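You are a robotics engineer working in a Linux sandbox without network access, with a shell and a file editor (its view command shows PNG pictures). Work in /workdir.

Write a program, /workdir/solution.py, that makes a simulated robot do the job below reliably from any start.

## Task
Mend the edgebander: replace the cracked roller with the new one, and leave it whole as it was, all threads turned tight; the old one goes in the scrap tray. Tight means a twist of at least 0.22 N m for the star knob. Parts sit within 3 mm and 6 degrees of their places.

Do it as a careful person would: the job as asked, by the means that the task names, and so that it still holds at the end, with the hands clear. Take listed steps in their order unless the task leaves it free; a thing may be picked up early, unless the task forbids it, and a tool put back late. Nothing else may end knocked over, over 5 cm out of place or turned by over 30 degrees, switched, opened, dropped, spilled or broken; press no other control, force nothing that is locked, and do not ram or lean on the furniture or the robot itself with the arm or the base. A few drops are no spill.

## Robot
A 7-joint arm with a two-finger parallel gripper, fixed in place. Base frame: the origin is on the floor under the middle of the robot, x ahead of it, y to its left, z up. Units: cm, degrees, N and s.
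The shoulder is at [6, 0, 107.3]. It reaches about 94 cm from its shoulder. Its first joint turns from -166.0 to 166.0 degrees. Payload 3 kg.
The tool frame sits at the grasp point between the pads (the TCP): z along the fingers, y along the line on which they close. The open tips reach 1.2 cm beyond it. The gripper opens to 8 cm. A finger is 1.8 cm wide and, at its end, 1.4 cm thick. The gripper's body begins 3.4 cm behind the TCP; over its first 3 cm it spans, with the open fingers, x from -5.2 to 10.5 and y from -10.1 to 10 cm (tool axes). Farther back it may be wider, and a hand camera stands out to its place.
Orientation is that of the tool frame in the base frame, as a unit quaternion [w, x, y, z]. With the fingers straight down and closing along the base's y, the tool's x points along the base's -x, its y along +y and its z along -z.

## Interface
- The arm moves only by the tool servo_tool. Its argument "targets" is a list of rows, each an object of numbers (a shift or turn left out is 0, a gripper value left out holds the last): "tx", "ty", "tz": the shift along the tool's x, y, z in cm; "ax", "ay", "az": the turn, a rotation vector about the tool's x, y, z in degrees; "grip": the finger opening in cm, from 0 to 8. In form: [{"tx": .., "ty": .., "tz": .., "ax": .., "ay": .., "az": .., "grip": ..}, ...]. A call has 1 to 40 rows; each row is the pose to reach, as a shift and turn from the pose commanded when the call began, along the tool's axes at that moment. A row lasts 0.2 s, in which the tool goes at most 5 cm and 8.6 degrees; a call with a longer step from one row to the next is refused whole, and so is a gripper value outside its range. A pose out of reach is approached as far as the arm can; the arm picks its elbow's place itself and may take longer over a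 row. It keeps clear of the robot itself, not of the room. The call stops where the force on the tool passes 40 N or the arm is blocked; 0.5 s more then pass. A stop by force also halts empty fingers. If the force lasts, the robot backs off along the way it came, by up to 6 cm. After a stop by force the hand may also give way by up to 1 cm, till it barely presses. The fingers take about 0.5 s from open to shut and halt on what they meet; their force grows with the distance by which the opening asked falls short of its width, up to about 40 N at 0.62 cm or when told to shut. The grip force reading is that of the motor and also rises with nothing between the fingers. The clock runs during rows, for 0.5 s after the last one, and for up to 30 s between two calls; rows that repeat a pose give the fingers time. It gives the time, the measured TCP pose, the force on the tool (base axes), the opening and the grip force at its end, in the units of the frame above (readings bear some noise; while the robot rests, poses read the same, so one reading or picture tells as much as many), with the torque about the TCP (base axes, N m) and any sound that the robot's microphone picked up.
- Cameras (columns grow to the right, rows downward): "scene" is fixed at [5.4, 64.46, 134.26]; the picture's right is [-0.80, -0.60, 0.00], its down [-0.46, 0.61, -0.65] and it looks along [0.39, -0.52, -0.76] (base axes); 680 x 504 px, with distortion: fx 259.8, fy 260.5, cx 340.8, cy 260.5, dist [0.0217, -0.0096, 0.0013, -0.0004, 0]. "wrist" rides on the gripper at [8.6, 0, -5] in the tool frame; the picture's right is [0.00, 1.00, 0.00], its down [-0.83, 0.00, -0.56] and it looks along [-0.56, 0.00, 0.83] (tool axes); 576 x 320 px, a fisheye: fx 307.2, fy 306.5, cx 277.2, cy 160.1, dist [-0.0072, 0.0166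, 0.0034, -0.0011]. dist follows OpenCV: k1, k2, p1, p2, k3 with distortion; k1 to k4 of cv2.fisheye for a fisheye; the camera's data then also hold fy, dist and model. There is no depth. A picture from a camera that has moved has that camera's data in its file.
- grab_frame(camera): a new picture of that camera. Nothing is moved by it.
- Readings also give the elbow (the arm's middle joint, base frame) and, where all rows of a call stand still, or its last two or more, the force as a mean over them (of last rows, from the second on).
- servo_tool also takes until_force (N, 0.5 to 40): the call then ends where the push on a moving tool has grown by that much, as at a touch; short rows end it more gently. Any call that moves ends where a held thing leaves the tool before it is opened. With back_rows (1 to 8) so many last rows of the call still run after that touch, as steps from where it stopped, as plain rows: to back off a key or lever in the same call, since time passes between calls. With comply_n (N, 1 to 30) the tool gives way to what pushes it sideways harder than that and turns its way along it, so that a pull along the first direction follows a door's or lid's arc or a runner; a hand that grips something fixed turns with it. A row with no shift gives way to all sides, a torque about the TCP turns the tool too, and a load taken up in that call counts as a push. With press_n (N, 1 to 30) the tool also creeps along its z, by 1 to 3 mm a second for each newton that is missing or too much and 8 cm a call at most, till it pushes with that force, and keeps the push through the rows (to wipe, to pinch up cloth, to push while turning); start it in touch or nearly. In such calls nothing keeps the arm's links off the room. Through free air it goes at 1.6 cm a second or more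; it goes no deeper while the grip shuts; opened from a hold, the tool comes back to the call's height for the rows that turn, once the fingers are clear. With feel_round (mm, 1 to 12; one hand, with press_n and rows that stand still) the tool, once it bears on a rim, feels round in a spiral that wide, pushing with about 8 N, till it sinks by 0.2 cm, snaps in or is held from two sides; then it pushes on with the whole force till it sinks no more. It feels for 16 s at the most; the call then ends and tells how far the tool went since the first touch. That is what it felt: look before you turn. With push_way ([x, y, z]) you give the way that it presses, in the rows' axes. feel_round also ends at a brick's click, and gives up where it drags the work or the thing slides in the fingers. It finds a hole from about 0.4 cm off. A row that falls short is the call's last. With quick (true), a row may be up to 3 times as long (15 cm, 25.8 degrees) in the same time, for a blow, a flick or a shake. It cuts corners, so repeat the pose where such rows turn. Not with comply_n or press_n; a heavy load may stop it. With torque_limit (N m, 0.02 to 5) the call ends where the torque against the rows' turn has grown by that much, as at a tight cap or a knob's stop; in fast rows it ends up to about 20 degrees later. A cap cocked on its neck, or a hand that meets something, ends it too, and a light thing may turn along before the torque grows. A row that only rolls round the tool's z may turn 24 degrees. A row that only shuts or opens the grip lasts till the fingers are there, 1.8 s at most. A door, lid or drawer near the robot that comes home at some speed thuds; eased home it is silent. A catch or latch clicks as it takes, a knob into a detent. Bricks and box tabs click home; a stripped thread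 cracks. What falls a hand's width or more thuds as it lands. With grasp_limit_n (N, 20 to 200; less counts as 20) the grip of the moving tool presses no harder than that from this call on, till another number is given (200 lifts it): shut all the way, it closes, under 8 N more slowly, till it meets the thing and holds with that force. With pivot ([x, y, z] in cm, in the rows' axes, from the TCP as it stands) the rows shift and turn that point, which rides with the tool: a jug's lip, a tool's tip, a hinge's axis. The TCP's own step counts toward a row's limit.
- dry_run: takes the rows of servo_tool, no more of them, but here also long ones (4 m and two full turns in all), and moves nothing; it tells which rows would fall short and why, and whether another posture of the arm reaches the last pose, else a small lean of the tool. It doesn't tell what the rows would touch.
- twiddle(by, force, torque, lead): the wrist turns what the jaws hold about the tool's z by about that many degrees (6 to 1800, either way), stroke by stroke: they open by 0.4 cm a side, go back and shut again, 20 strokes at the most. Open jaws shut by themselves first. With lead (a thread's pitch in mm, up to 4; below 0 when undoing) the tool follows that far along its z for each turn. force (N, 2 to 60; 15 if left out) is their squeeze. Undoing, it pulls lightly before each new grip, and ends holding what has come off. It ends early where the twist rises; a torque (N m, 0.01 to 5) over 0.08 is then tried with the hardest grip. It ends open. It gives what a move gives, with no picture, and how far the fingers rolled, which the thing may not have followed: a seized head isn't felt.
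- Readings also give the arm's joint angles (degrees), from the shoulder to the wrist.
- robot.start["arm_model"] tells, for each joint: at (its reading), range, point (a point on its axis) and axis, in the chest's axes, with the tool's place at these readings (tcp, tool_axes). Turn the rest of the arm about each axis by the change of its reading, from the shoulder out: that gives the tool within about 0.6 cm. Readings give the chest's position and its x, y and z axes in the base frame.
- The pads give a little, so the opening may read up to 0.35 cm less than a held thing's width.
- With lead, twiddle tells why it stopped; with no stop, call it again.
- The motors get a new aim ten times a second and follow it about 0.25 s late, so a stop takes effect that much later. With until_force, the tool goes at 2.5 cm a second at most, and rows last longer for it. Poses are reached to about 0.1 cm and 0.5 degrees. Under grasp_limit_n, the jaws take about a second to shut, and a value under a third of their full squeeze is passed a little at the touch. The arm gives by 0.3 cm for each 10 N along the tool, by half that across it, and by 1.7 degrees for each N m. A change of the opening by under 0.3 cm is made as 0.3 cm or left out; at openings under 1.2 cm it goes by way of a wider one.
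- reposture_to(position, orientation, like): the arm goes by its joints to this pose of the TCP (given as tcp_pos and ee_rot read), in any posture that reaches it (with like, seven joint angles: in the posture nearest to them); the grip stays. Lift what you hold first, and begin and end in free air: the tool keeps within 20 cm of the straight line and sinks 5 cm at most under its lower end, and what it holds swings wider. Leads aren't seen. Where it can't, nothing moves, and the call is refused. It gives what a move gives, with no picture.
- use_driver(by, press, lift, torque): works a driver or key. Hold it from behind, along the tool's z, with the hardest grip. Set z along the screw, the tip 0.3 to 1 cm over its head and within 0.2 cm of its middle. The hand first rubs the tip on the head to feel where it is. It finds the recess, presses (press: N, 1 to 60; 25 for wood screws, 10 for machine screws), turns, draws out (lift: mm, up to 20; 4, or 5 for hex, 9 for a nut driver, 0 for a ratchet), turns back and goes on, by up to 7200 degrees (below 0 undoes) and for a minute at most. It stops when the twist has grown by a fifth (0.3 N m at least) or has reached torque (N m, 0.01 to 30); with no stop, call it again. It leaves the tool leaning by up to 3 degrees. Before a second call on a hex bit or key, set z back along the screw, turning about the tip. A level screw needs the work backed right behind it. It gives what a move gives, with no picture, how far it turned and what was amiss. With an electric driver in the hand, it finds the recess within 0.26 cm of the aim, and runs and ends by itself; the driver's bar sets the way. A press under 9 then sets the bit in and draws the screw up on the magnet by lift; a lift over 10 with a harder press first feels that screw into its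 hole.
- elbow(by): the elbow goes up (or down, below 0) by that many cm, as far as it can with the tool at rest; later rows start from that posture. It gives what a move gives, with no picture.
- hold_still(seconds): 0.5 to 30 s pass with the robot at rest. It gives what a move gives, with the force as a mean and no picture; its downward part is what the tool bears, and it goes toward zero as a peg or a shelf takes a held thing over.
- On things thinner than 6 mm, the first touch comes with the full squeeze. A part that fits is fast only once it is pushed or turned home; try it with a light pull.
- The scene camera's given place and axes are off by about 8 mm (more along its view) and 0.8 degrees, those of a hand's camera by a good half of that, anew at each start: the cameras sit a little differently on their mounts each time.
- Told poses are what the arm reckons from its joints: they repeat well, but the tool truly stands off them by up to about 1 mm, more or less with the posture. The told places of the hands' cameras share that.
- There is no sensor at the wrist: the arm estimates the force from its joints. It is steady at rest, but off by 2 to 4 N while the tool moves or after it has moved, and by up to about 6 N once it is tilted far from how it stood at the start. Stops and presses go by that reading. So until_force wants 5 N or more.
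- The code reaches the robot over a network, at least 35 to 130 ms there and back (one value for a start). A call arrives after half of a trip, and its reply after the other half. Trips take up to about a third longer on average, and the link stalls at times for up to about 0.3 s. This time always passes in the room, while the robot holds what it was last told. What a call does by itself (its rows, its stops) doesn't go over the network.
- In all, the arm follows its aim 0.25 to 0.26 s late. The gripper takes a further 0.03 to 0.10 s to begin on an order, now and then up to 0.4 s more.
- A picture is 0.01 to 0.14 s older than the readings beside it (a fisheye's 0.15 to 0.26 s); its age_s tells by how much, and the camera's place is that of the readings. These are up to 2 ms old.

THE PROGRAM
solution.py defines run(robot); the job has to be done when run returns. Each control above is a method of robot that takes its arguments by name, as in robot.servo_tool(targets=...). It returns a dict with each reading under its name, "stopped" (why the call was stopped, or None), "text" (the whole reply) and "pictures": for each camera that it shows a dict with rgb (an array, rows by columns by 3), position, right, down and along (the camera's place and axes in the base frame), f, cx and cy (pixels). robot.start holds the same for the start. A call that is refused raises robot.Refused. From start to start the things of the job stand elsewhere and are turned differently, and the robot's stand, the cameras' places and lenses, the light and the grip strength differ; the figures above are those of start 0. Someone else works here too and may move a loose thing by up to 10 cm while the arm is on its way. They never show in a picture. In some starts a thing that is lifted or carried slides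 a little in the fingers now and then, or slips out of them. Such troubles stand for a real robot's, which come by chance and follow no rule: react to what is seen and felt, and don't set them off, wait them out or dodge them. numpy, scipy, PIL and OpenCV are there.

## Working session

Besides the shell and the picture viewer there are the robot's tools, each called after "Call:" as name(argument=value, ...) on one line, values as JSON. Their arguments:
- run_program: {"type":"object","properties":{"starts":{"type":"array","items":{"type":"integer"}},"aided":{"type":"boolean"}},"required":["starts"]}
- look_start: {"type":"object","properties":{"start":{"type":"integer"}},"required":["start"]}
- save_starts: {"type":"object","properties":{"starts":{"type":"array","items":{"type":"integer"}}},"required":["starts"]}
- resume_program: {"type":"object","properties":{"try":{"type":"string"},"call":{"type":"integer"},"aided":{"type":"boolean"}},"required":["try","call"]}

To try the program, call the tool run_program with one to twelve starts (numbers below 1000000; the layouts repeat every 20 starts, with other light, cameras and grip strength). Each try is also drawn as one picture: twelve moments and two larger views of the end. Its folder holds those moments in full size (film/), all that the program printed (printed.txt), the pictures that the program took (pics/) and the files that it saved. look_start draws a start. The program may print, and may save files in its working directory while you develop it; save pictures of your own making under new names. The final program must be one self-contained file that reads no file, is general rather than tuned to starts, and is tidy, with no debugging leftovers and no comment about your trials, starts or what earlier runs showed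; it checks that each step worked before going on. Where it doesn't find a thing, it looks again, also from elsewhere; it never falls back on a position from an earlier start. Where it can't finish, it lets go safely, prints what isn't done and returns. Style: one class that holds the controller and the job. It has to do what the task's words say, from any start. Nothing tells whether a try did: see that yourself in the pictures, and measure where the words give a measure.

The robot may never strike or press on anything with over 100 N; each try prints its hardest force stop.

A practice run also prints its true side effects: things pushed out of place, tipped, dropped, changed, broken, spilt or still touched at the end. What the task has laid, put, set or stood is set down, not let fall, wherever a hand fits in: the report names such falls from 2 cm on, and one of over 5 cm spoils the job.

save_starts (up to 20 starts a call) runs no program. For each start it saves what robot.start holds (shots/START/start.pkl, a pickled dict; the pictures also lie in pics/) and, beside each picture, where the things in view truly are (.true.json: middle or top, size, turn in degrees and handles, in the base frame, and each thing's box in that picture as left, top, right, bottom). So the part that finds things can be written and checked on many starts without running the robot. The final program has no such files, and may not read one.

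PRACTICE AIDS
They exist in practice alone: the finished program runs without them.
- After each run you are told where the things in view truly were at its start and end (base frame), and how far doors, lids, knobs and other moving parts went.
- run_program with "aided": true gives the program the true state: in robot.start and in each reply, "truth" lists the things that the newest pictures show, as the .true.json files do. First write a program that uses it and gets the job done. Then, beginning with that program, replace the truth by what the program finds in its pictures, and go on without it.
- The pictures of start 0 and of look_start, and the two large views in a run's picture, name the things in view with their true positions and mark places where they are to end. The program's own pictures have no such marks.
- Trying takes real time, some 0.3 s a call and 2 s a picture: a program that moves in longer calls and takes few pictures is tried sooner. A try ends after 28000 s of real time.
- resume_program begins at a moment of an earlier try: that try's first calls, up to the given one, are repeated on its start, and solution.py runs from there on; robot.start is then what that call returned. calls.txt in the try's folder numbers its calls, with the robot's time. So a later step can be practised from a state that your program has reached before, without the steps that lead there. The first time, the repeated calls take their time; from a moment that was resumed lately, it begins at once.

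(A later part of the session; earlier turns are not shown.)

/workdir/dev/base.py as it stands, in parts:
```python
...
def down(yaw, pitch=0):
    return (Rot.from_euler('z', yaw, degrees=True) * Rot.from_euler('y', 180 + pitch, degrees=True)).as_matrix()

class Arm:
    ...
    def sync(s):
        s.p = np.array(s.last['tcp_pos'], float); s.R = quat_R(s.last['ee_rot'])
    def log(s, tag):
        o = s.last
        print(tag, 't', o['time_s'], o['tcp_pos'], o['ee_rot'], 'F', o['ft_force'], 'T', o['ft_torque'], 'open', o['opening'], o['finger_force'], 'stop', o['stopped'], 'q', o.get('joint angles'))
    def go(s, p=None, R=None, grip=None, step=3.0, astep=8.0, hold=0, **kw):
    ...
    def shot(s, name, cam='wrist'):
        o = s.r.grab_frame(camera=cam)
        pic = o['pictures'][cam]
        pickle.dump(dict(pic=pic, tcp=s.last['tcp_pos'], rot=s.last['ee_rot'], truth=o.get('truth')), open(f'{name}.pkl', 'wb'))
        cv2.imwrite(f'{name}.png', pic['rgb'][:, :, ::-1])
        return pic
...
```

Call:
run_program(starts=[2], aided=true)

```text
start 2: the program ran to its end; ended at 175 s after 14 calls; force stops 0; side effects: eb knob is still touched; picture: runs/004_start2/film.png
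truly, at the start (base frame, cm): roller middle [26.0, 51.9, 76.1], turned 153.0 degrees; bridge bar middle [47.4, 39.0, 81.6], turned -45.0 degrees; star knob middle [45.7, 37.2, 83.2], turned -45.0 degrees; cracked roller middle [45.7, 37.2, 78.9], turned -45.0 degrees; scrap top [17.7, 65.8, 74.4], turned -45.0 degrees; screw foot middle [55.4, 17.5, 75.6], turned -45.0 degrees; screw foot middle [61.4, 23.5, 75.6], turned -45.0 degrees; edgebander leaflet middle [59.2, 61.2, 87.3], turned -56.0 degrees; screw foot middle [67.4, 29.5, 75.6], turned -45.0 degrees; leg socket middle [61.3, 11.5, 75.7], turned -51.0 degrees
truly, at the end (base frame, cm): roller middle [26.0, 51.9, 76.1], turned 153.0 degrees; bridge bar middle [47.4, 39.0, 81.6], turned -45.0 degrees; star knob middle [45.7, 37.2, 84.5], turned -45.0 degrees; cracked roller middle [45.7, 37.2, 78.9], turned -45.0 degrees; scrap top [17.7, 65.8, 74.4], turned -45.0 degrees; screw foot middle [61.4, 23.5, 75.6], turned -45.0 degrees; screw foot middle [55.4, 17.5, 75.6], turned -45.0 degrees; screw foot middle [67.4, 29.5, 75.6], turned -45.0 degrees; edgebander leaflet middle [59.2, 61.2, 87.3], turned -56.0 degrees; screw foot middle [73.4, 35.5, 75.6], turned -45.0 degrees; leg socket middle [67.3, 17.5, 75.7], turned -47.0 degrees; leg socket middle [61.3, 11.5, 75.7], turned -51.0 degrees; leg socket middle [73.3, 23.5, 75.7], turned -43.0 degrees; scrap tray middle [17.7, 65.8, 75.4], turned -45.0 degrees
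a t 1.8 [45.78, 37.23, 92.0] [-0.001, -0.384, 0.923, 0.0] F [-0.4, 1.1, 1.1] T [0.02, -0.04, -0.01] open 8.0 0.1 stop None q [45.0, 11.7, -1.9, 127.8, 0.6, 40.6, -2.5]
a t 3.2 [45.69, 37.21, 83.95] [-0.001, -0.383, 0.924, 0.0] F [3.0, 1.9, 2.0] T [-0.12, 0.27, -0.06] open 5.5 0.1 stop None q [44.4, 21.4, -1.2, 128.4, 0.8, 30.3, -2.4]
shut t 4.7 [45.69, 37.2, 83.97] [-0.001, -0.383, 0.924, 0.0] F [2.5, 1.4, 1.6] T [-0.1, 0.19, -0.04] open 3.49 28.2 stop None q [44.4, 21.4, -1.2, 128.4, 0.8, 30.3, -2.4]
time_s: 56.7
tcp_pos: [45.67, 37.21, 84.13]
ee_rot: [0.001, 0.924, 0.383, 0.0]
ft_force: [0.3, 1.0, -0.3]
mean force: [0.33, 0.93, -0.32]
ft_torque: [0.05, -0.06, -0.02]
opening: 5.41
finger_force: 0.0
joint angles: [-1.7, 29.5, 43.3, 126.7, -35.1, 36.2, -157.8]
elbow: [27.01, 4.99, 131.8]
chest position: [-0.0, 0.0, 107.32]
chest axes: [[1.0, 0.0, 0.0], [0.0, 1.0, 0.0], [0.0, 0.0, 1.0]]
fingers rolled: -720.0
strokes: 5
[{'name': 'star knob', 'centre': [45.7, 37.2, 83.5], 'size': [3.6, 3.1, 2.3], 'yaw': -45.0, 'tilt': 0, 'foot_top_z': [82.3, 84.6]}]
time_s: 116.7
tcp_pos: [45.67, 37.17, 84.45]
ee_rot: [-0.001, 0.924, 0.383, 0.001]
ft_force: [0.9, 1.8, 0.7]
mean force: [0.85, 1.83, 0.76]
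ft_torque: [-0.19, 0.03, -0.07]
opening: 5.41
finger_force: 0.1
joint angles: [-6.0, 31.2, 47.7, 126.5, -38.4, 37.8, -155.7]
elbow: [27.59, 3.9, 131.51]
chest position: [-0.0, 0.0, 107.32]
chest axes: [[1.0, 0.0, 0.0], [0.0, 1.0, 0.0], [0.0, 0.0, 1.0]]
fingers rolled: -720.0
strokes: 5
[{'name': 'star knob', 'centre': [45.7, 37.2, 83.7], 'size': [3.6, 3.1, 2.3], 'yaw': -46.0, 'tilt': 0, 'foot_top_z': [82.6, 84.9]}]
time_s: 174.9
tcp_pos: [45.7, 37.24, 85.21]
ee_rot: [-0.001, 0.923, 0.386, -0.005]
ft_force: [-0.1, 1.5, -0.5]
ft_torque: [0.03, -0.01, 0.04]
opening: 3.51
finger_force: 18.3
joint angles: [-8.3, 31.5, 50.4, 126.0, -38.5, 39.9, -156.2]
elbow: [27.68, 3.3, 131.5]
chest position: [-0.0, 0.0, 107.32]
chest axes: [[1.0, 0.0, 0.0], [0.0, 1.0, 0.0], [0.0, 0.0, 1.0]]
fingers rolled: -720.0
strokes: 5
stopped: it has come off its thread and is still held
[{'name': 'star knob', 'centre': [45.7, 37.2, 84.5], 'size': [3.6, 3.1, 2.3], 'yaw': -45.0, 'tilt': 0, 'foot_top_z': [83.3, 85.6]}]
```

```bash
cd /workdir; cat runs/004_start2/calls.txt; cat dev/base.py > solution.py; cat >> solution.py <<'EOF'

def run(robot):
    a = Arm(robot)
    k = np.array([45.69, 37.21, 0]); u = np.array([1,1,0])/2**.5; v = np.array([-1,1,0])/2**.5
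    P = lambda du, dv, z: k + du*u + dv*v + [0,0,z]
    a.go(P(0,0,90), step=1); a.log('up'); a.shot('k0')
    a.go(P(0,0,90), down(135)); a.go(P(0,0,90), down(45)); a.log('turned'); a.shot('k1')
    a.go(P(0,0,86.5), down(45)); a.shot('k2')
    a.go(P(4,0,86.5), down(45)); a.shot('k3')
    a.go(P(0,0,90)); a.go(P(-6,-5,90)); a.go(P(-6,-5,80)); a.go(P(-6,-5,77), until_force=6, step=.3); a.log('touch'); a.shot('k4')
    a.go(grip=6, hold=1); a.log('open'); a.shot('k5')
    a.go(P(-6,-5,90)); a.go(P(2.5,0,90)); a.shot('b0'); a.go(P(2.5,0,85)); a.shot('b1')
    a.go(P(2.5,0,82.0)); a.shot('b2'); a.go(grip=0, hold=1); a.log('bar'); a.shot('b3')
    a.go(P(2.5,0,82.5), step=.3); a.log('lift')
    a.go(P(2.5,0,85), step=.5); a.log('lift'); a.shot('b4')
    a.go(P(2.5,0,90)); a.shot('b5')
    a.go(P(-6,5,90), down(135)); a.go(P(-6,5,80)); a.go(P(-6,5,76), until_force=6, step=.3); a.log('touch'); a.shot('b6')
    a.go(grip=6, hold=1); a.log('open'); a.shot('b7')
    a.go(P(-6,5,90)); a.go(P(0,0,90), down(45), grip=7); a.shot('r0'); a.go(P(2.5,0,86)); a.shot('r1'); a.go(P(0,0,86))
    a.go(P(0,0,80)); a.shot('r2'); a.go(grip=0, hold=1); a.log('roller'); a.shot('r3')
    a.go(P(0,0,81), step=.3); a.log('lift')
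    a.go(P(0,0,88), step=1); a.log('lift'); a.shot('r4')
    o = robot.grab_frame(camera='scene'); print(o['truth'])
    a.go([17.7,65.8,90], step=4); a.go([17.7,65.8,80]); a.go([17.7,65.8,76], until_force=6, step=.3); a.log('touch'); a.shot('r5')
    a.go(grip=6, hold=1); a.go([17.7,65.8,90], grip=8); a.shot('r6')
    a.go(P(0,0,90)); a.shot('s0'); a.go(P(0,0,85.5)); a.shot('s1'); a.go(P(-5,0,85.5)); a.shot('s2')
    a.go(P(2.5,0,88), down(-45)); a.shot('s3'); a.go(P(2.5,4,85.5)); a.shot('s4'); a.go(P(2.5,4,85.5), down(-45,-25)); a.shot('s5')
    a.go(P(0,0,95), down(45)); a.shot('s6')
EOF
```

```text
1 1.8 s servo_tool
2 3.2 s servo_tool
3 3.3 s grab_frame
4 4.7 s servo_tool
5 4.8 s grab_frame
6 56.7 s twiddle
7 56.8 s grab_frame
8 56.9 s grab_frame
9 116.7 s twiddle
10 116.8 s grab_frame
11 116.9 s grab_frame
12 174.9 s twiddle
13 175.0 s grab_frame
14 175.1 s grab_frame
```

Call:
resume_program(try="004_start2", call=14, aided=true)

```text
start 2: the program ran to its end; ended at 250 s after 71 calls; force stops 1, the hardest at 40 N; side effects: none; picture: runs/005_start2/film.png
truly, at the start (base frame, cm): roller middle [26.0, 51.9, 76.1], turned 153.0 degrees; bridge bar middle [47.4, 39.0, 81.6], turned -45.0 degrees; star knob middle [45.7, 37.2, 83.2], turned -45.0 degrees; cracked roller middle [45.7, 37.2, 78.9], turned -45.0 degrees; scrap top [17.7, 65.8, 74.4], turned -45.0 degrees; screw foot middle [55.4, 17.5, 75.6], turned -45.0 degrees; screw foot middle [61.4, 23.5, 75.6], turned -45.0 degrees; edgebander leaflet middle [59.2, 61.2, 87.3], turned -56.0 degrees; screw foot middle [67.4, 29.5, 75.6], turned -45.0 degrees; leg socket middle [61.3, 11.5, 75.7], turned -51.0 degrees
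truly, at the end (base frame, cm): roller middle [26.0, 51.9, 76.1], turned 153.0 degrees; bridge bar middle [37.9, 36.5, 76.9], turned 45.0 degrees; star knob middle [45.0, 29.4, 77.5], turned 135.0 degrees; cracked roller middle [17.7, 65.8, 76.5], turned -45.0 degrees; scrap top [17.7, 65.8, 74.4], turned -45.0 degrees; screw foot middle [61.4, 23.5, 75.6], turned -45.0 degrees; screw foot middle [55.4, 17.5, 75.6], turned -45.0 degrees; screw foot middle [67.4, 29.5, 75.6], turned -45.0 degrees; edgebander leaflet middle [59.2, 61.2, 87.3], turned -56.0 degrees; screw foot middle [73.4, 35.5, 75.6], turned -45.0 degrees; leg socket middle [67.3, 17.5, 75.7], turned -47.0 degrees; leg socket middle [61.3, 11.5, 75.7], turned -51.0 degrees; leg socket middle [73.3, 23.5, 75.7], turned -43.0 degrees; leg socket middle [79.3, 29.6, 75.7], turned -39.0 degrees; scrap tray middle [17.7, 65.8, 75.4], turned -45.0 degrees
2 stop None q [19.6, 27.7, 21.8, 127.2, -20.9, 28.6, 12.6]
lift t 224.9 [45.64, 37.25, 88.0] [-0.002, -0.383, 0.924, 0.0] F [0.7, 1.2, -1.3] T [-0.04, -0.04, -0.06] open 4.22 28.2 stop None q [15.9, 18.3, 26.8, 128.2, -13.7, 36.3, 7.6]
[{'name': 'roller', 'centre': [26.0, 51.9, 76.1], 'size': [4.2, 4.2, 4.2], 'yaw': 153.0, 'tilt': 0, 'foot_top_z': [74.0, 78.2]}, {'name': 'bridge bar', 'centre': [37.9, 36.5, 76.9], 'size': [3.2, 8.2, 1.0], 'yaw': 45.0, 'tilt': 0, 'foot_top_z': [76.4, 77.4]}, {'name': 'star knob', 'centre': [45.0, 29.4, 77.5], 'size': [3.6, 3.1, 2.3], 'yaw': 135.0, 'tilt': 0, 'foot_top_z': [76.4, 78.7]}, {'name': 'cracked roller', 'centre': [45.7, 37.3, 86.9], 'size': [4.2, 4.2, 4.2], 'yaw': -45.0, 'tilt': 0, 'foot_top_z': [84.8, 89.0]}, {'name': 'scrap', 'top': [17.7, 65.8, 74.4], 'size': [12.4, 9.4], 'yaw': -45.0}, {'name': 'screw foot', 'centre':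 [61.4, 23.5, 75.6], 'size': [5.0, 5.0, 3.2], 'yaw': -45.0, 'tilt': 0, 'foot_top_z': [74.0, 77.2]}, {'name': 'screw foot', 'centre': [55.4, 17.5, 75.6], 'size': [5.0, 5.0, 3.2], 'yaw': -45.0, 'tilt': 0, 'foot_top_z': [74.0, 77.2]}, {'name': 'screw foot', 'centre': [67.4, 29.5, 75.6], 'size': [5.0, 5.0, 3.2], 'yaw': -45.0, 'tilt': 0, 'foot_top_z': [74.0, 77.2]}, {'name': 'edgebander leaflet', 'centre': [59.2, 61.2, 87.3], 'size': [42.0, 19.3, 26.5], 'yaw': -56.0, 'tilt': 0, 'foot_top_z': [74.0, 100.5]}, {'name': 'screw foot', 'centre': [73.4, 35.5, 75.6], 'size': [5.0, 5.0, 3.2], 'yaw': -45.0, 'tilt': 0, 'foot_top_z': [74.0, 77.2]}, {'name': 'leg socket', 'centre': [67.3, 17.5, 75.7], 'size': [5.2, 5.2, 3.5], 'yaw': -47.0, 'tilt': 0, 'foot_top_z': [74.0, 77.5]}, {'name': 'leg socket', 'centre': [61.3, 11.5, 75.7], 'size': [5.2, 5.2, 3.5], 'yaw': -51.0, 'tilt': 0, 'foot_top_z': [74.0, 77.5]}, {'name': 'leg socket', 'centre': [73.3, 23.5, 75.7], 'size': [5.2, 5.2, 3.5], 'yaw': -43.0, 'tilt': 0, 'foot_top_z': [74.0, 77.5]}, {'name': 'leg socket', 'centre': [79.3, 29.6, 75.7], 'size': [5.2, 5.2, 3.5], 'yaw': -39.0, 'tilt': 0, 'foot_top_z': [74.0, 77.5]}, {'name': 'scrap tray', 'centre': [17.7, 65.8, 75.4], 'size': [13.0, 10.0, 2.8], 'yaw': -45.0, 'tilt': 0, 'foot_top_z': [74.0, 76.8]}]
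touch t 232.2 [17.66, 65.84, 77.57] [0.002, -0.383, 0.924, 0.001] F [1.0, -1.2, 1.0] T [0.07, 0.09, 0.09] open 4.22 28.2 stop stopped in row 11: the force on the tool changed by as much as was asked; the commanded pose now lies on the row's line, as far along as the tool got q [57.3, 49.0, 25.1, 96.4, -29.3, 41.1, 52.3]
```

```bash
cd /workdir; cut -c1-260 runs/005_start2/printed.txt | grep -v name; cat > dev/sheet.py <<'EOF'
import sys, cv2, numpy as np
def sheet(files, out, cols=3, s=1.0):
    im=[]
    for f in files:
        x=cv2.imread(f); x=cv2.resize(x,None,fx=s,fy=s,interpolation=cv2.INTER_CUBIC)
        cv2.putText(x,f.split('/')[-1][:-4],(4,16),0,.55,(0,255,0),1); im.append(x)
    h=max(i.shape[0] for i in im); w=max(i.shape[1] for i in im)
    im=[cv2.copyMakeBorder(i,0,h-i.shape[0],0,w-i.shape[1],0) for i in im]
    while len(im)%cols: im.append(np.zeros_like(im[0]))
    cv2.imwrite(out,np.vstack([np.hstack(im[i:i+cols]) for i in range(0,len(im),cols)]))
if __name__=='__main__':
    sheet(sys.argv[4:], sys.argv[1], int(sys.argv[2]), float(sys.argv[3]))
EOF
d=runs/005_start2; python3 dev/sheet.py pics/a.png 3 1 $d/k?.png $d/b?.png;  python3 dev/sheet.py pics/b.png 3 1 $d/r?.png $d/s?.png
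```

```text
up t 176.8 [45.65, 37.15, 90.02] [-0.001, 0.923, 0.386, -0.005] F [-0.6, 0.3, -0.6] T [-0.02, -0.16, -0.07] open 3.49 28.0 stop None q [-13.9, 25.9, 57.4, 126.6, -31.6, 43.9, -160.6]
turned t 183.0 [45.67, 37.16, 90.06] [0.001, -0.386, 0.923, 0.0] F [0.9, 1.7, -2.3] T [-0.22, 0.0, -0.03] open 3.49 27.6 stop None q [15.6, 15.5, 27.4, 128.3, -11.6, 38.3, 5.8]
touch t 191.3 [44.96, 29.43, 78.31] [0.001, -0.387, 0.922, 0.0] F [2.3, 0.6, 1.9] T [-0.07, 0.15, -0.04] open 3.49 27.7 stop stopped in row 8: the force on the tool changed by as much as was asked; the commanded pose now lies on the row's line, as far along as
open t 192.6 [44.97, 29.43, 78.3] [0.001, -0.387, 0.922, 0.0] F [2.4, 0.7, 1.8] T [-0.07, 0.14, -0.03] open 6.0 0.1 stop None q [16.7, 25.1, 17.0, 137.5, -22.0, 19.6, 7.6]
bar t 199.4 [47.46, 38.98, 81.98] [0.001, -0.386, 0.923, 0.0] F [-0.9, 1.7, 0.0] T [0.12, 0.05, -0.03] open 3.16 27.5 stop None q [20.5, 29.2, 21.8, 122.3, -20.1, 31.8, 11.6]
lift t 200.6 [47.48, 38.99, 82.45] [0.001, -0.386, 0.923, 0.0] F [-1.5, 2.7, -2.9] T [0.05, -0.16, -0.11] open 3.16 28.3 stop None q [20.3, 28.6, 22.1, 122.4, -19.7, 32.3, 11.4]
lift t 202.2 [47.58, 38.93, 85.01] [0.001, -0.385, 0.923, 0.0] F [1.3, 0.2, -0.8] T [-0.09, 0.07, -0.11] open 3.16 28.3 stop None q [19.0, 25.3, 23.7, 122.8, -17.5, 35.0, 9.8]
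touch t 210.5 [38.0, 36.56, 77.65] [0.0, 0.922, -0.387, -0.003] F [-0.2, 1.5, 0.8] T [-0.17, -0.15, 0.05] open 3.16 27.4 stop stopped in row 10: the force on the tool passed its limit at 40 N (the readings are from after the stop); the commanded pose is now th
open t 211.8 [37.64, 36.29, 77.77] [-0.004, 0.922, -0.387, -0.001] F [-7.3, -7.6, 7.2] T [0.1, 0.01, -0.1] open 5.7 0.1 stop None q [16.8, 27.8, 26.6, 137.4, -35.3, 20.6, -60.3]
roller t 221.2 [45.64, 37.2, 79.99] [-0.002, -0.384, 0.923, 0.0] F [-0.4, 1.3, -0.9] T [-0.22, -0.09, 0.08] open 4.22 28.0 stop None q [20.2, 29.0, 21.0, 126.9, -21.8, 27.7, 13.2]
lift t 222.7 [45.63, 37.2, 80.93] [-0.002, -0.383, 0.924, 0.0] F [-1.3, 3.2, -1.8] T [-0.31, -0.17, -0.04] open 4.22 28.2 stop None q [19.6, 27.7, 21.8, 127.2, -20.9, 28.6, 12.6]
lift t 224.9 [45.64, 37.25, 88.0] [-0.002, -0.383, 0.924, 0.0] F [0.7, 1.2, -1.3] T [-0.04, -0.04, -0.06] open 4.22 28.2 stop None q [15.9, 18.3, 26.8, 128.2, -13.7, 36.3, 7.6]
touch t 232.2 [17.66, 65.84, 77.57] [0.002, -0.383, 0.924, 0.001] F [1.0, -1.2, 1.0] T [0.07, 0.09, 0.09] open 4.22 28.2 stop stopped in row 11: the force on the tool changed by as much as was asked; the commanded pose now lies on the row's line, as far along 
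```

View /workdir/pics/a.png

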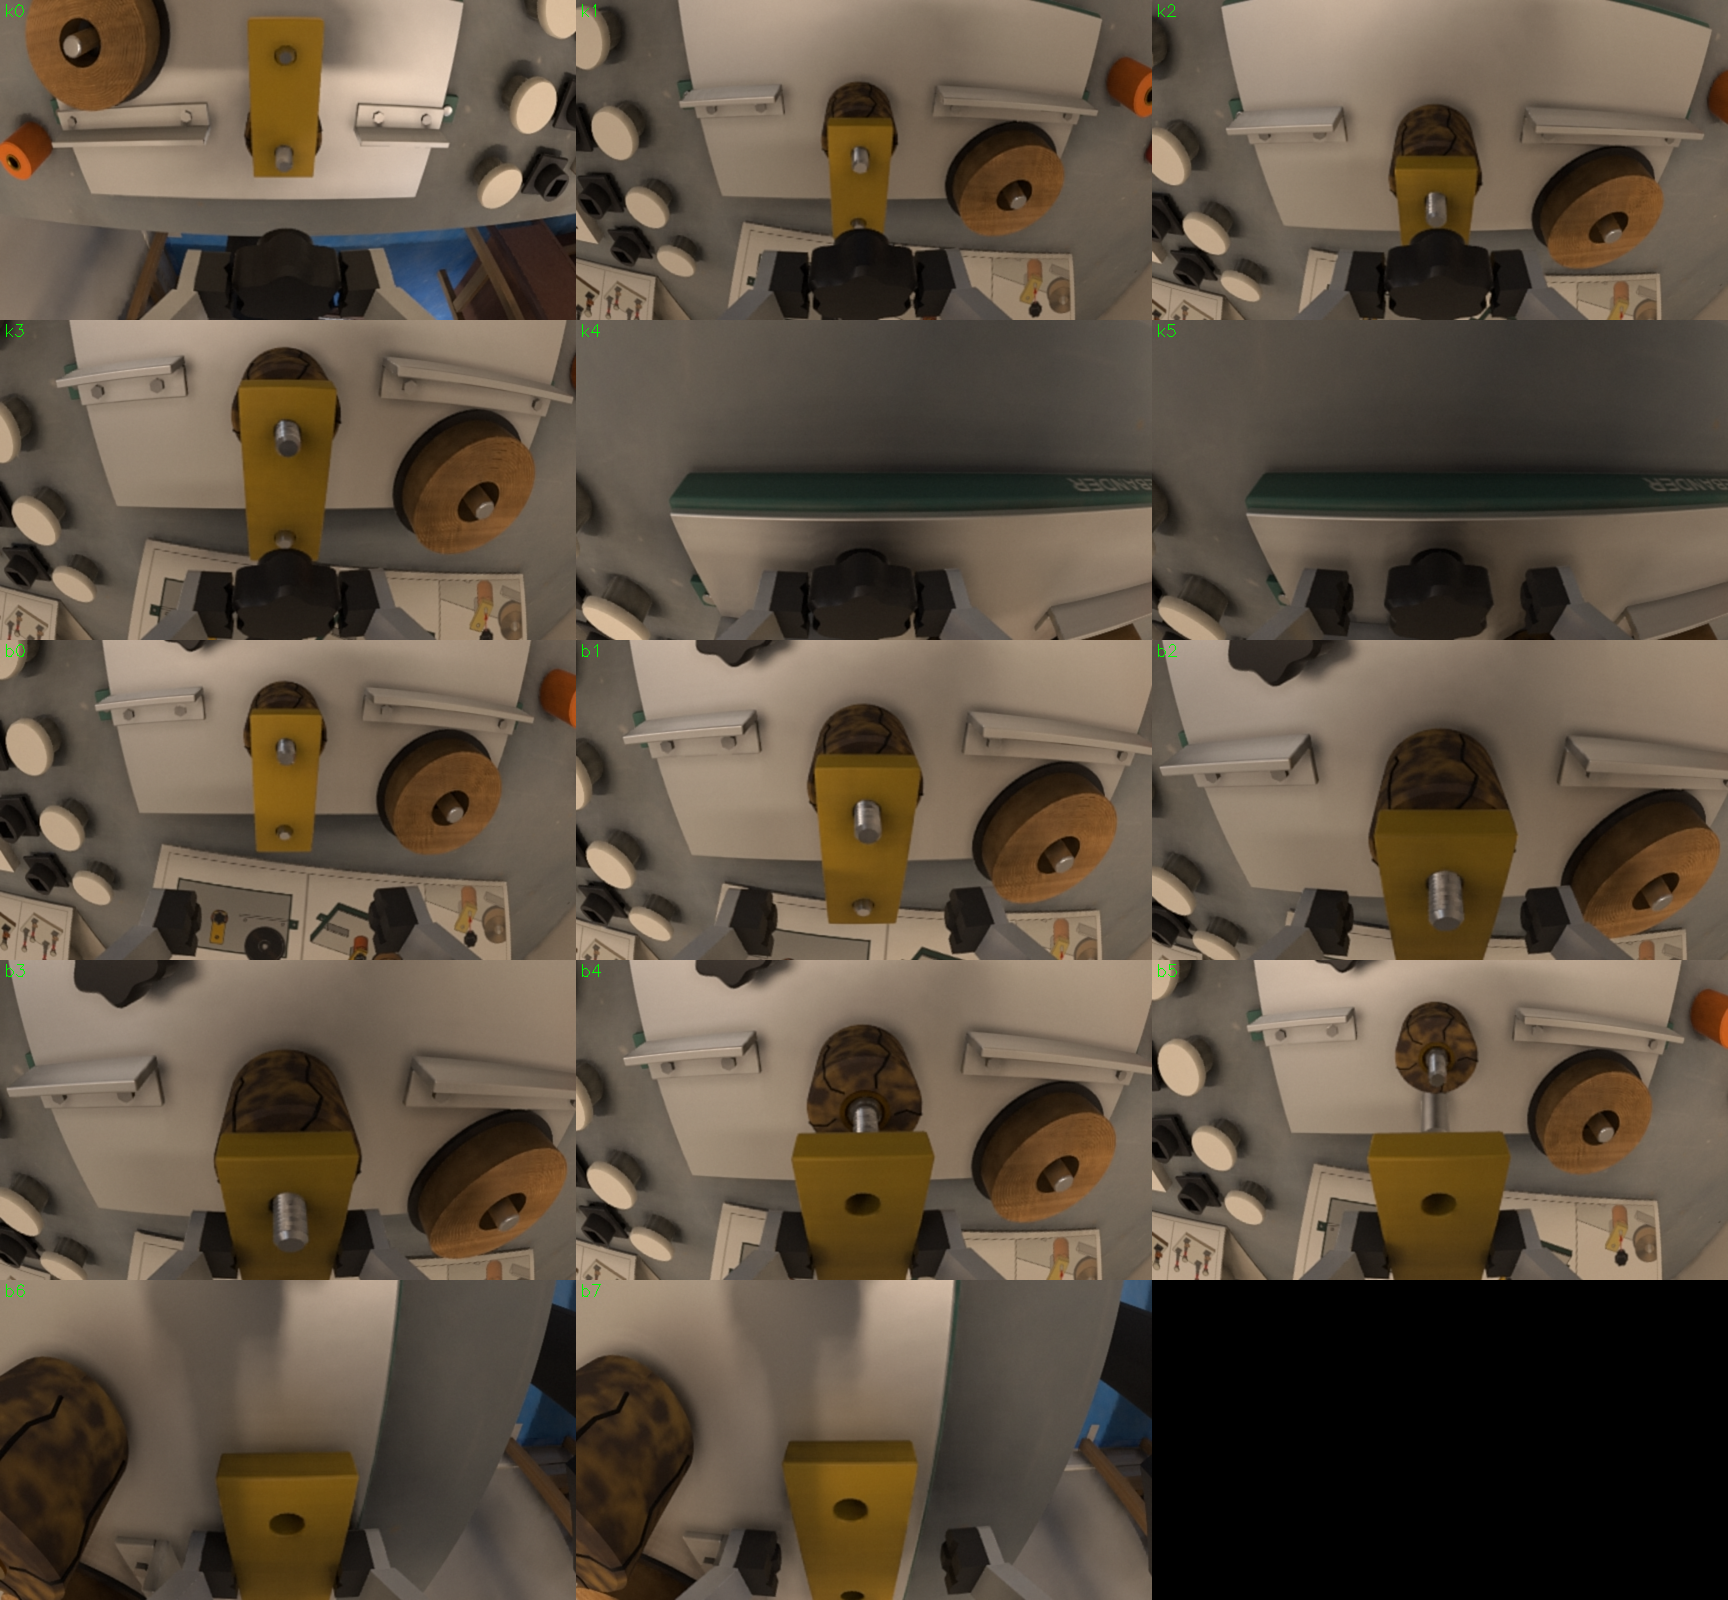

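View /workdir/pics/b.png

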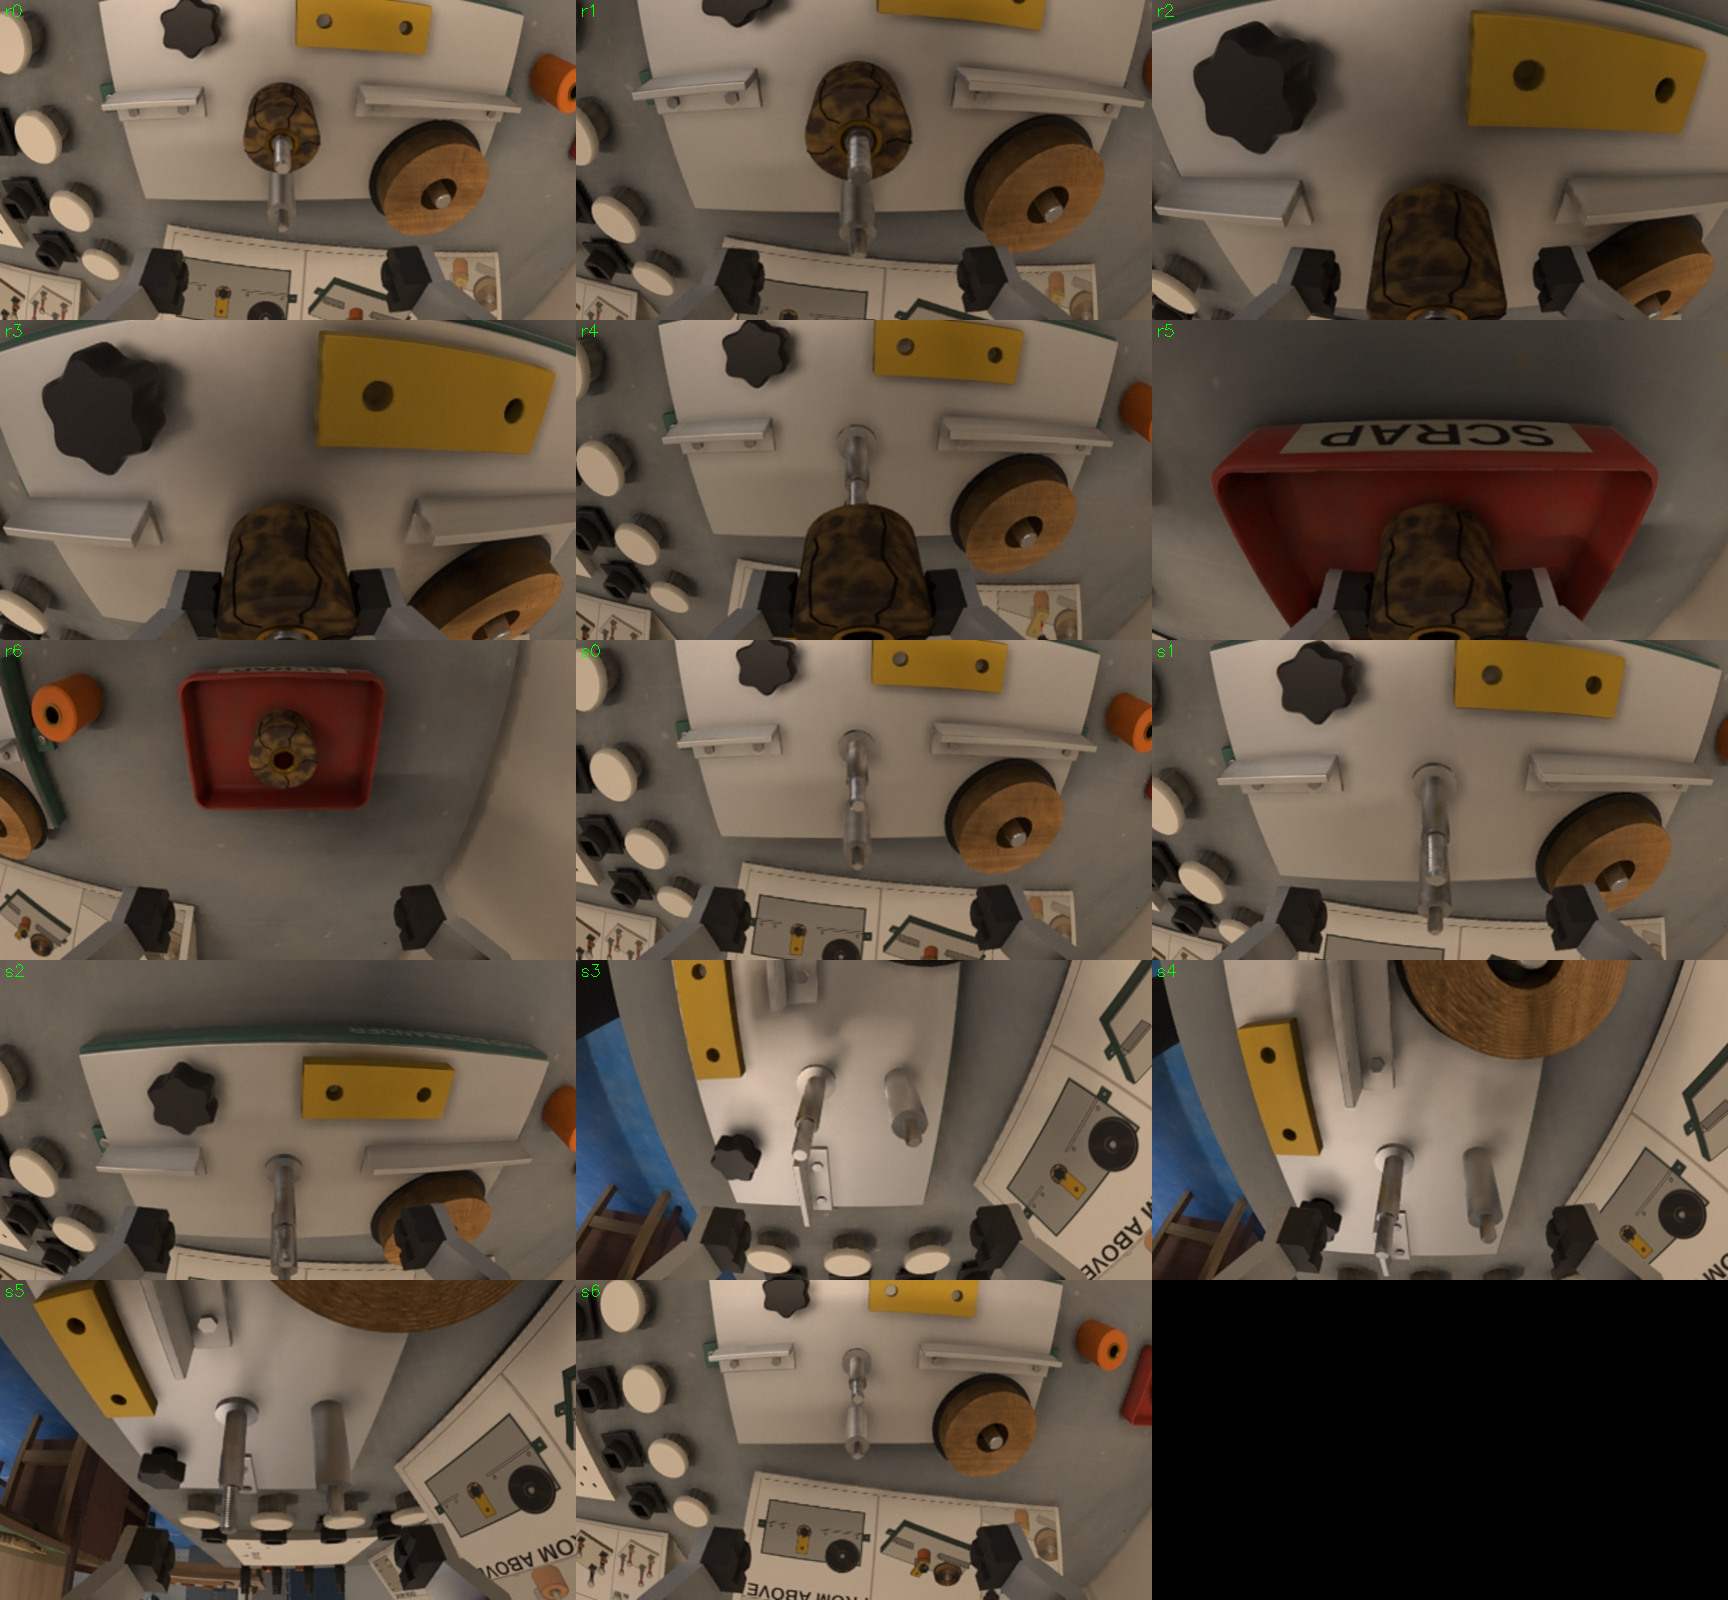

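```bash
cd /workdir; tail -3 runs/005_start2/calls.txt; cat dev/base.py > solution.py; cat >> solution.py <<'EOF'

def run(robot):
    a = Arm(robot)
    k = np.array([45.69, 37.21, 0]); u = np.array([1,1,0])/2**.5; v = np.array([-1,1,0])/2**.5
    P = lambda du, dv, z: k + du*u + dv*v + [0,0,z]
    def tr(n):
        o = robot.grab_frame(camera='scene'); print([(t['name'],t['centre'],t['yaw'],t['tilt']) for t in o['truth'] if t['name'] in n])
    a.go([26,51.9,90], down(45), grip=7); a.shot('n0'); a.go([26,51.9,83]); a.shot('n1'); a.go([26,51.9,77.6], step=1.5); a.log('at')
    a.go(grip=0, hold=1); a.log('shut'); a.shot('n2')
    a.go([26,51.9,89]); a.go(P(0,0,89)); a.go(P(0,0,87.5)); a.shot('n3')
    a.go(P(0,0,80), until_force=6, step=.4); a.log('down'); a.shot('n4'); tr(['roller'])
    a.go(grip=6.5, hold=1); a.go(P(0,0,88)); a.shot('n5'); tr(['roller','bridge bar'])
    a.go([37.9,36.5,88], down(135)); a.go([37.9-2,36.5+2,88], down(135), grip=5);a.shot('n6')
    a.go([37.9-1,36.5+1,78.0], step=1, until_force=8); a.log('bar'); a.shot('n7')
EOF
```

```text
83 246.8 s grab_frame
84 249.9 s servo_tool
85 250.0 s grab_frame
```

Call:
resume_program(try="005_start2", call=85, aided=true)

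```text
start 2: the program ran to its end; ended at 277 s after 23 calls; force stops 1, the hardest at 40 N; side effects: none; picture: runs/006_start2/film.png
truly, at the start (base frame, cm): roller middle [26.0, 51.9, 76.1], turned 153.0 degrees; bridge bar middle [47.4, 39.0, 81.6], turned -45.0 degrees; star knob middle [45.7, 37.2, 83.2], turned -45.0 degrees; cracked roller middle [45.7, 37.2, 78.9], turned -45.0 degrees; scrap top [17.7, 65.8, 74.4], turned -45.0 degrees; screw foot middle [55.4, 17.5, 75.6], turned -45.0 degrees; screw foot middle [61.4, 23.5, 75.6], turned -45.0 degrees; edgebander leaflet middle [59.2, 61.2, 87.3], turned -56.0 degrees; screw foot middle [67.4, 29.5, 75.6], turned -45.0 degrees; leg socket middle [61.3, 11.5, 75.7], turned -51.0 degrees
truly, at the end (base frame, cm): roller middle [45.7, 37.2, 78.9], turned 150.0 degrees; bridge bar middle [32.4, 42.7, 76.9], turned 43.0 degrees; star knob middle [45.0, 29.4, 77.5], turned 135.0 degrees; cracked roller middle [17.7, 65.8, 76.5], turned -45.0 degrees; scrap top [17.7, 65.8, 74.4], turned -45.0 degrees; screw foot middle [55.4, 17.5, 75.6], turned -45.0 degrees; screw foot middle [61.4, 23.5, 75.6], turned -45.0 degrees; screw foot middle [67.4, 29.5, 75.6], turned -45.0 degrees; edgebander leaflet middle [59.2, 61.2, 87.3], turned -56.0 degrees; scrap tray middle [17.7, 65.8, 75.4], turned -45.0 degrees; leg socket middle [61.3, 11.5, 75.7], turned -51.0 degrees; leg socket middle [67.3, 17.5, 75.7], turned -47.0 degrees; screw foot middle [73.4, 35.5, 75.6], turned -45.0 degrees; leg socket middle [73.3, 23.5, 75.7], turned -43.0 degrees; leg socket middle [79.3, 29.6, 75.7], turned -39.0 degrees
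at t 255.3 [26.05, 52.0, 77.53] [-0.001, -0.382, 0.924, -0.001] F [-0.5, 0.7, 0.5] T [0.01, 0.0, 0.06] open 7.0 0.0 stop None q [61.4, 32.0, 6.8, 123.8, -8.7, 24.9, 30.1]
shut t 257.0 [26.06, 52.0, 77.56] [0.0, -0.382, 0.924, -0.001] F [-0.3, 1.2, 0.6] T [-0.06, 0.02, 0.05] open 4.12 27.7 stop None q [61.3, 31.9, 6.8, 123.8, -8.7, 24.9, 30.1]
down t 264.8 [45.74, 37.29, 83.66] [0.0, -0.382, 0.924, -0.001] F [1.3, 2.3, -1.1] T [-0.21, 0.02, 0.06] open 4.12 27.9 stop stopped in row 11: the force on the tool changed by as much as was asked; the commanded pose now lies on the row's line, as far along as the tool got q [41.7, 21.9, 1.4, 128.2, -1.3, 30.1, -0.8]
[('roller', [45.6, 37.2, 82.2], 152.0, 0)]
[('roller', [45.7, 37.2, 78.9], 150.0, 0), ('bridge bar', [37.9, 36.5, 76.9], 45.0, 0)]
bar t 276.6 [36.82, 37.45, 78.09] [0.001, 0.924, -0.383, 0.0] F [-0.4, 0.6, 1.9] T [0.03, -0.14, 0.2] open 5.02 0.2 stop None q [36.5, 24.4, 11.6, 138.3, -15.5, 18.5, -73.1]
```

```bash
cd /workdir; d=runs/006_start2; python3 dev/sheet.py pics/a.png 3 1 $d/n?.png; tail -24 $d/calls.txt
```

```text
85 250.0 s grab_frame
86 252.4 s servo_tool
87 252.5 s grab_frame
88 253.7 s servo_tool
89 253.8 s grab_frame
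90 255.3 s servo_tool
91 257.0 s servo_tool
92 257.1 s grab_frame
93 258.5 s servo_tool
94 260.9 s servo_tool
95 261.8 s servo_tool
96 261.9 s grab_frame
97 264.8 s servo_tool
98 264.9 s grab_frame
99 265.0 s grab_frame
100 266.2 s servo_tool
101 267.3 s servo_tool
102 267.4 s grab_frame
103 267.5 s grab_frame
104 270.5 s servo_tool
105 271.8 s servo_tool
106 271.9 s grab_frame
107 276.6 s servo_tool
108 276.7 s grab_frame
```

View /workdir/pics/a.png

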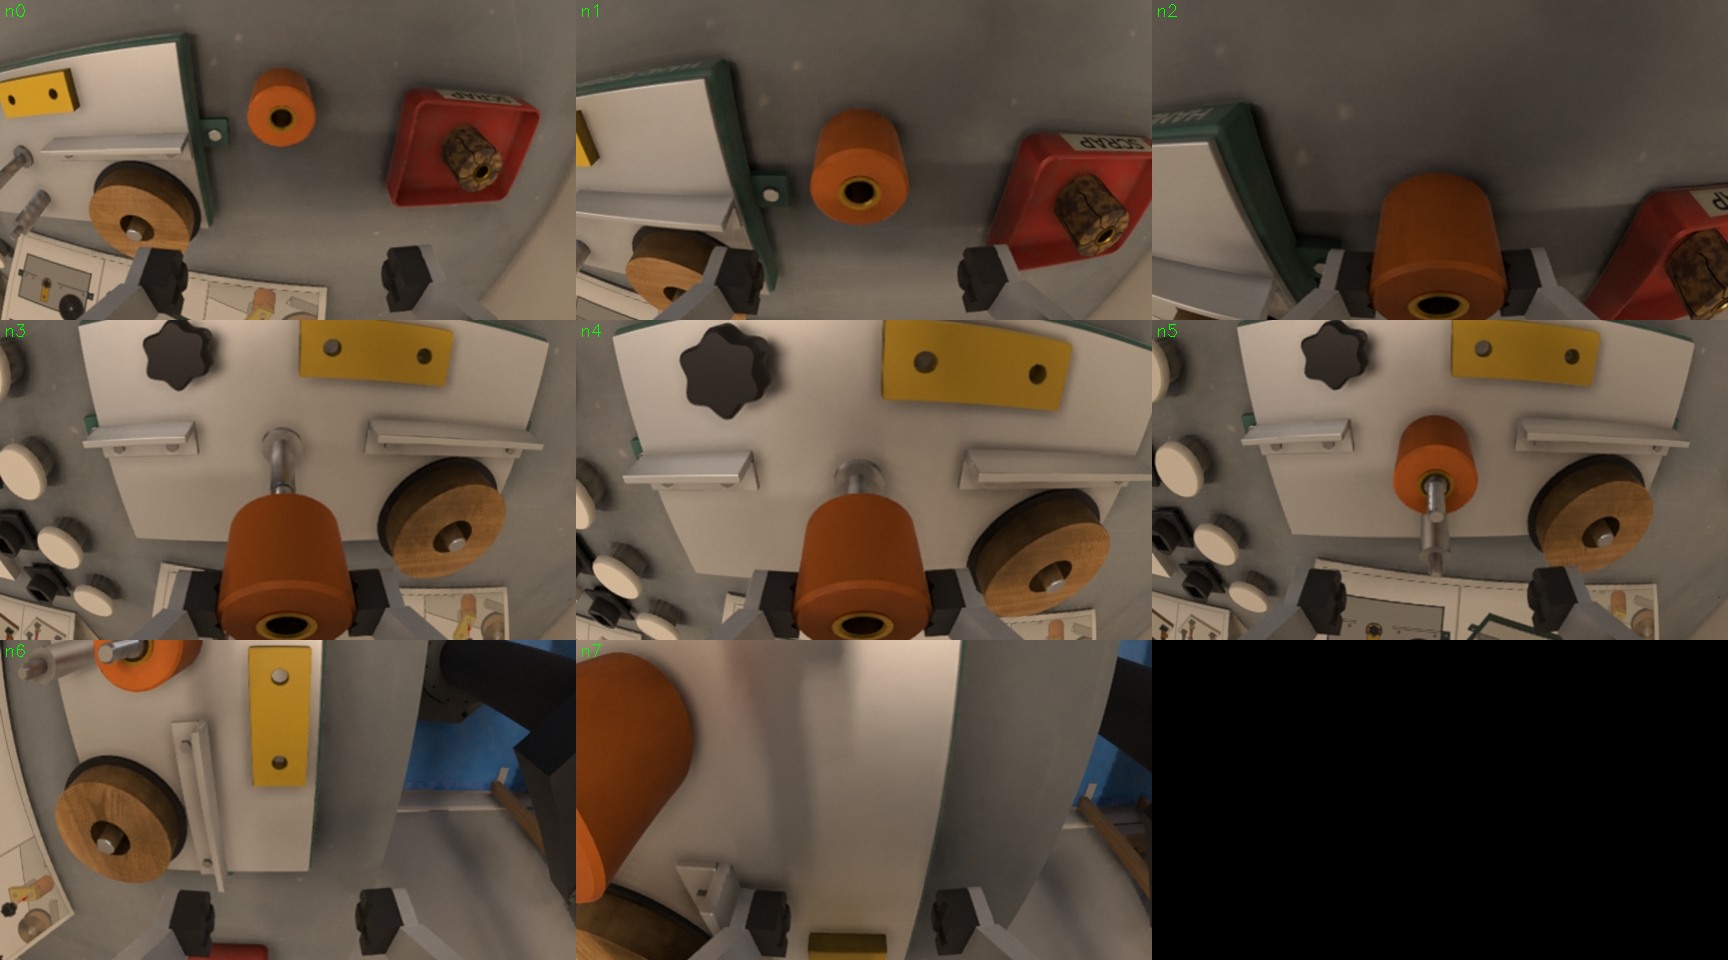

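```bash
cd /workdir; cat dev/base.py > solution.py; cat >> solution.py <<'EOF'

def run(robot):
    a = Arm(robot)
    T = {}
    def upd(o):
        for t in o['truth']: T[t['name']] = t
    def see(name, *names, cam='wrist'):
        o = robot.grab_frame(camera=cam); upd(o)
        pic = o['pictures'][cam]
        a.n += 1
        pickle.dump(dict(pic=pic, tcp=a.last['tcp_pos'], rot=a.last['ee_rot'], truth=o.get('truth'), opening=a.last['opening']), open(f's{a.n:02d}_{name}.pkl', 'wb'))
        print(a.n, name, 't', a.last['time_s'], a.last['tcp_pos'], a.last['opening'], 'F', a.last['ft_force'], (a.last['stopped'] or '')[:90], [(t['name'], t['centre'], t['yaw'], t['tilt']) for t in o['truth'] if t['name'] in names])
    upd(robot.start)
    if 'star knob' not in T: see('x', cam='scene')
    k = np.array(T['star knob']['centre']); k[2] = 0
    yaw = T['star knob']['yaw'] + 90
    if abs(yaw - 45) < 1:
        k[0] = 45.675 + round((k[0] - 45.675) / 3.5355) * 3.5355; k[1] = 37.195 + round((k[1] - 37.195) / 3.5355) * 3.5355
    u = np.array([np.cos(np.radians(yaw)), np.sin(np.radians(yaw)), 0]); v = np.array([-u[1], u[0], 0])
    P = lambda du, dv, z: k + du*u + dv*v + [0,0,z]
    D = down(yaw)
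    print('machine', k, yaw)
    a.go([*a.p[:2], 108]); a.go(P(0,0,108), D, step=4); a.go(P(2,0,100), D); see('cal')
    a.go(P(0,0,90), down(yaw-80)); see('cal')
    a.go(P(0,0,90), D); see('cal')
    a.go(P(0,0,90), down(yaw+80)); see('cal')
    a.go(P(0,0,90), down(yaw+30)); a.go(P(0,0,84.1), grip=5, step=2); a.go(grip=0); see('knobgrip', 'star knob')
    a.last = robot.twiddle(by=-1800, lead=-1.25, torque=0.8); a.sync(); print(a.last['text'].split('chest axes')[1].split('\n')[1:], a.last['joint angles'])
    if 'come off' not in a.last['text']:
        a.last = robot.twiddle(by=-1080, lead=-1.25, torque=0.8); a.sync(); print(a.last['text'].split('chest axes')[1].split('\n')[1:], a.last['joint angles'])
    see('knoboff', 'star knob')
    a.go([*a.p[:2], 86.2], grip=0, step=1)
    j7 = a.last['joint angles']
    cur = np.degrees(np.arctan2(-a.R[1,0], -a.R[0,0])); d = (yaw - cur + 180) % 360 - 180
    if j7[6] < -100 and d > 0: d -= 360
    if j7[6] > 100 and d < 0: d += 360
    a.go(R=down(cur + d/2)); a.go(R=D); see('knobup', 'star knob')
    def carry(p, name, **kw):
        a.go(p, **kw)
        if a.last['stopped']: see('stop', name); see('stop', name, cam='scene')
    def put(p, name, zlo):
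        a.go([p[0], p[1], zlo + 0.8], step=1.5)
        see('low', name)
        a.go([p[0], p[1], zlo - 0.5], until_force=6, step=.15); see('touch', name)
        a.go(grip=min(8, a.last['opening'] + 1.2)); a.go(a.p + [0,0,3])
    def pick(name, dz, width, dyaw=0):
        for i in range(3):
            c = np.array(T[name]['centre'])
            a.go([*a.p[:2], max(a.p[2], 87)]); a.go([c[0], c[1], 87], down(yaw + dyaw), grip=width, step=4); see('over', name)
            c = np.array(T[name]['centre'])
            a.go(c + [0,0,dz+4], step=2); see('near', name)
            if np.linalg.norm(c - T[name]['centre']) > .3: see('moved', name, cam='scene'); continue
            a.go(c + [0,0,dz], step=1); see('at', name)
            if np.linalg.norm(c - T[name]['centre']) > .3: see('moved', name, cam='scene'); continue
            a.go(grip=0); see('grip', name)
            if a.last['opening'] > 2: return True
            a.go(grip=width); see('moved', name, cam='scene')
    def insert(p, name, z0, z1):
        a.go([*p[:2], z0], step=1); see('above', name)
        for i in range(3):
            a.go([*p[:2], z1], until_force=10, step=.25); see('ins', name)
            if a.p[2] < z1 + .45: break
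    carry(P(-6.5,-11,86.2), 'star knob'); put(a.p, 'star knob', 78.3)
    a.go([*a.p[:2], 87]); a.go(P(2.5,0,87), grip=4.6); see('bar', 'bridge bar', 'star knob'); a.go(P(2.5,0,82.5), step=1.5); a.go(grip=0); see('bargrip', 'bridge bar')
    carry(P(2.5,0,85.3), 'bridge bar', step=.6); carry(P(-7,9,85.3), 'bridge bar'); put(a.p, 'bridge bar', 77.8)
    a.go([*a.p[:2], 87]); a.go(P(0,0,87), grip=6); see('old', 'bridge bar', 'cracked roller'); a.go(P(0,0,80.5), step=1.5); a.go(grip=0); see('oldgrip', 'cracked roller')
    carry(P(0,0,87.6), 'cracked roller', step=1)
    s = np.array(T['scrap']['top']); carry([s[0], s[1], 87.6], 'cracked roller'); see('tray', 'cracked roller'); s = np.array(T['scrap']['top']); put(s, 'cracked roller', 78.1)
    if not pick('roller', 1.7, 6.5): return
    carry([*a.p[:2], 87.8], 'roller'); carry(P(0,0,87.8), 'roller'); insert(P(0,0,0), 'roller', 87.6, 80.3)
    a.go(grip=5.6); a.go(P(0,0,87)); see('rolleron', 'roller', 'bridge bar', 'star knob')
    if not pick('bridge bar', 0.9, 4.6, (T['bridge bar']['yaw'] + 90 - yaw + 90) % 180 - 90): return
    carry([*a.p[:2], 85.3], 'bridge bar'); carry(P(2.5,0,85.3), 'bridge bar', R=down(yaw)); insert(P(2.5,0,0), 'bridge bar', 85.0, 82.2)
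    a.go(grip=4.6); a.go(P(2.5,0,87)); see('baron', 'roller', 'bridge bar', 'star knob')
    if not pick('star knob', 0.85, 5, (T['star knob']['yaw'] + 120 - yaw + 30) % 60 - 30): return
    carry([*a.p[:2], 86], 'star knob'); carry(P(0,0,86), 'star knob'); see('above', 'star knob')
    a.go(P(0,0,84.3), until_force=6, step=.15); see('ins', 'star knob')
    for i in range(3):
        a.last = robot.twiddle(by=1080, lead=1.25, torque=0.3); a.sync(); print(a.last['text'].split('chest axes')[1].split('\n')[1:], a.last['ft_torque'], a.last['joint angles'])
        see('tw', 'star knob')
        if a.last['stopped'] or 'stopped' in a.last['text']: break
    a.go(a.p + [0,0,6], grip=6); see('end', 'star knob', 'roller', 'bridge bar')
EOF
```

```text
(no output)
```

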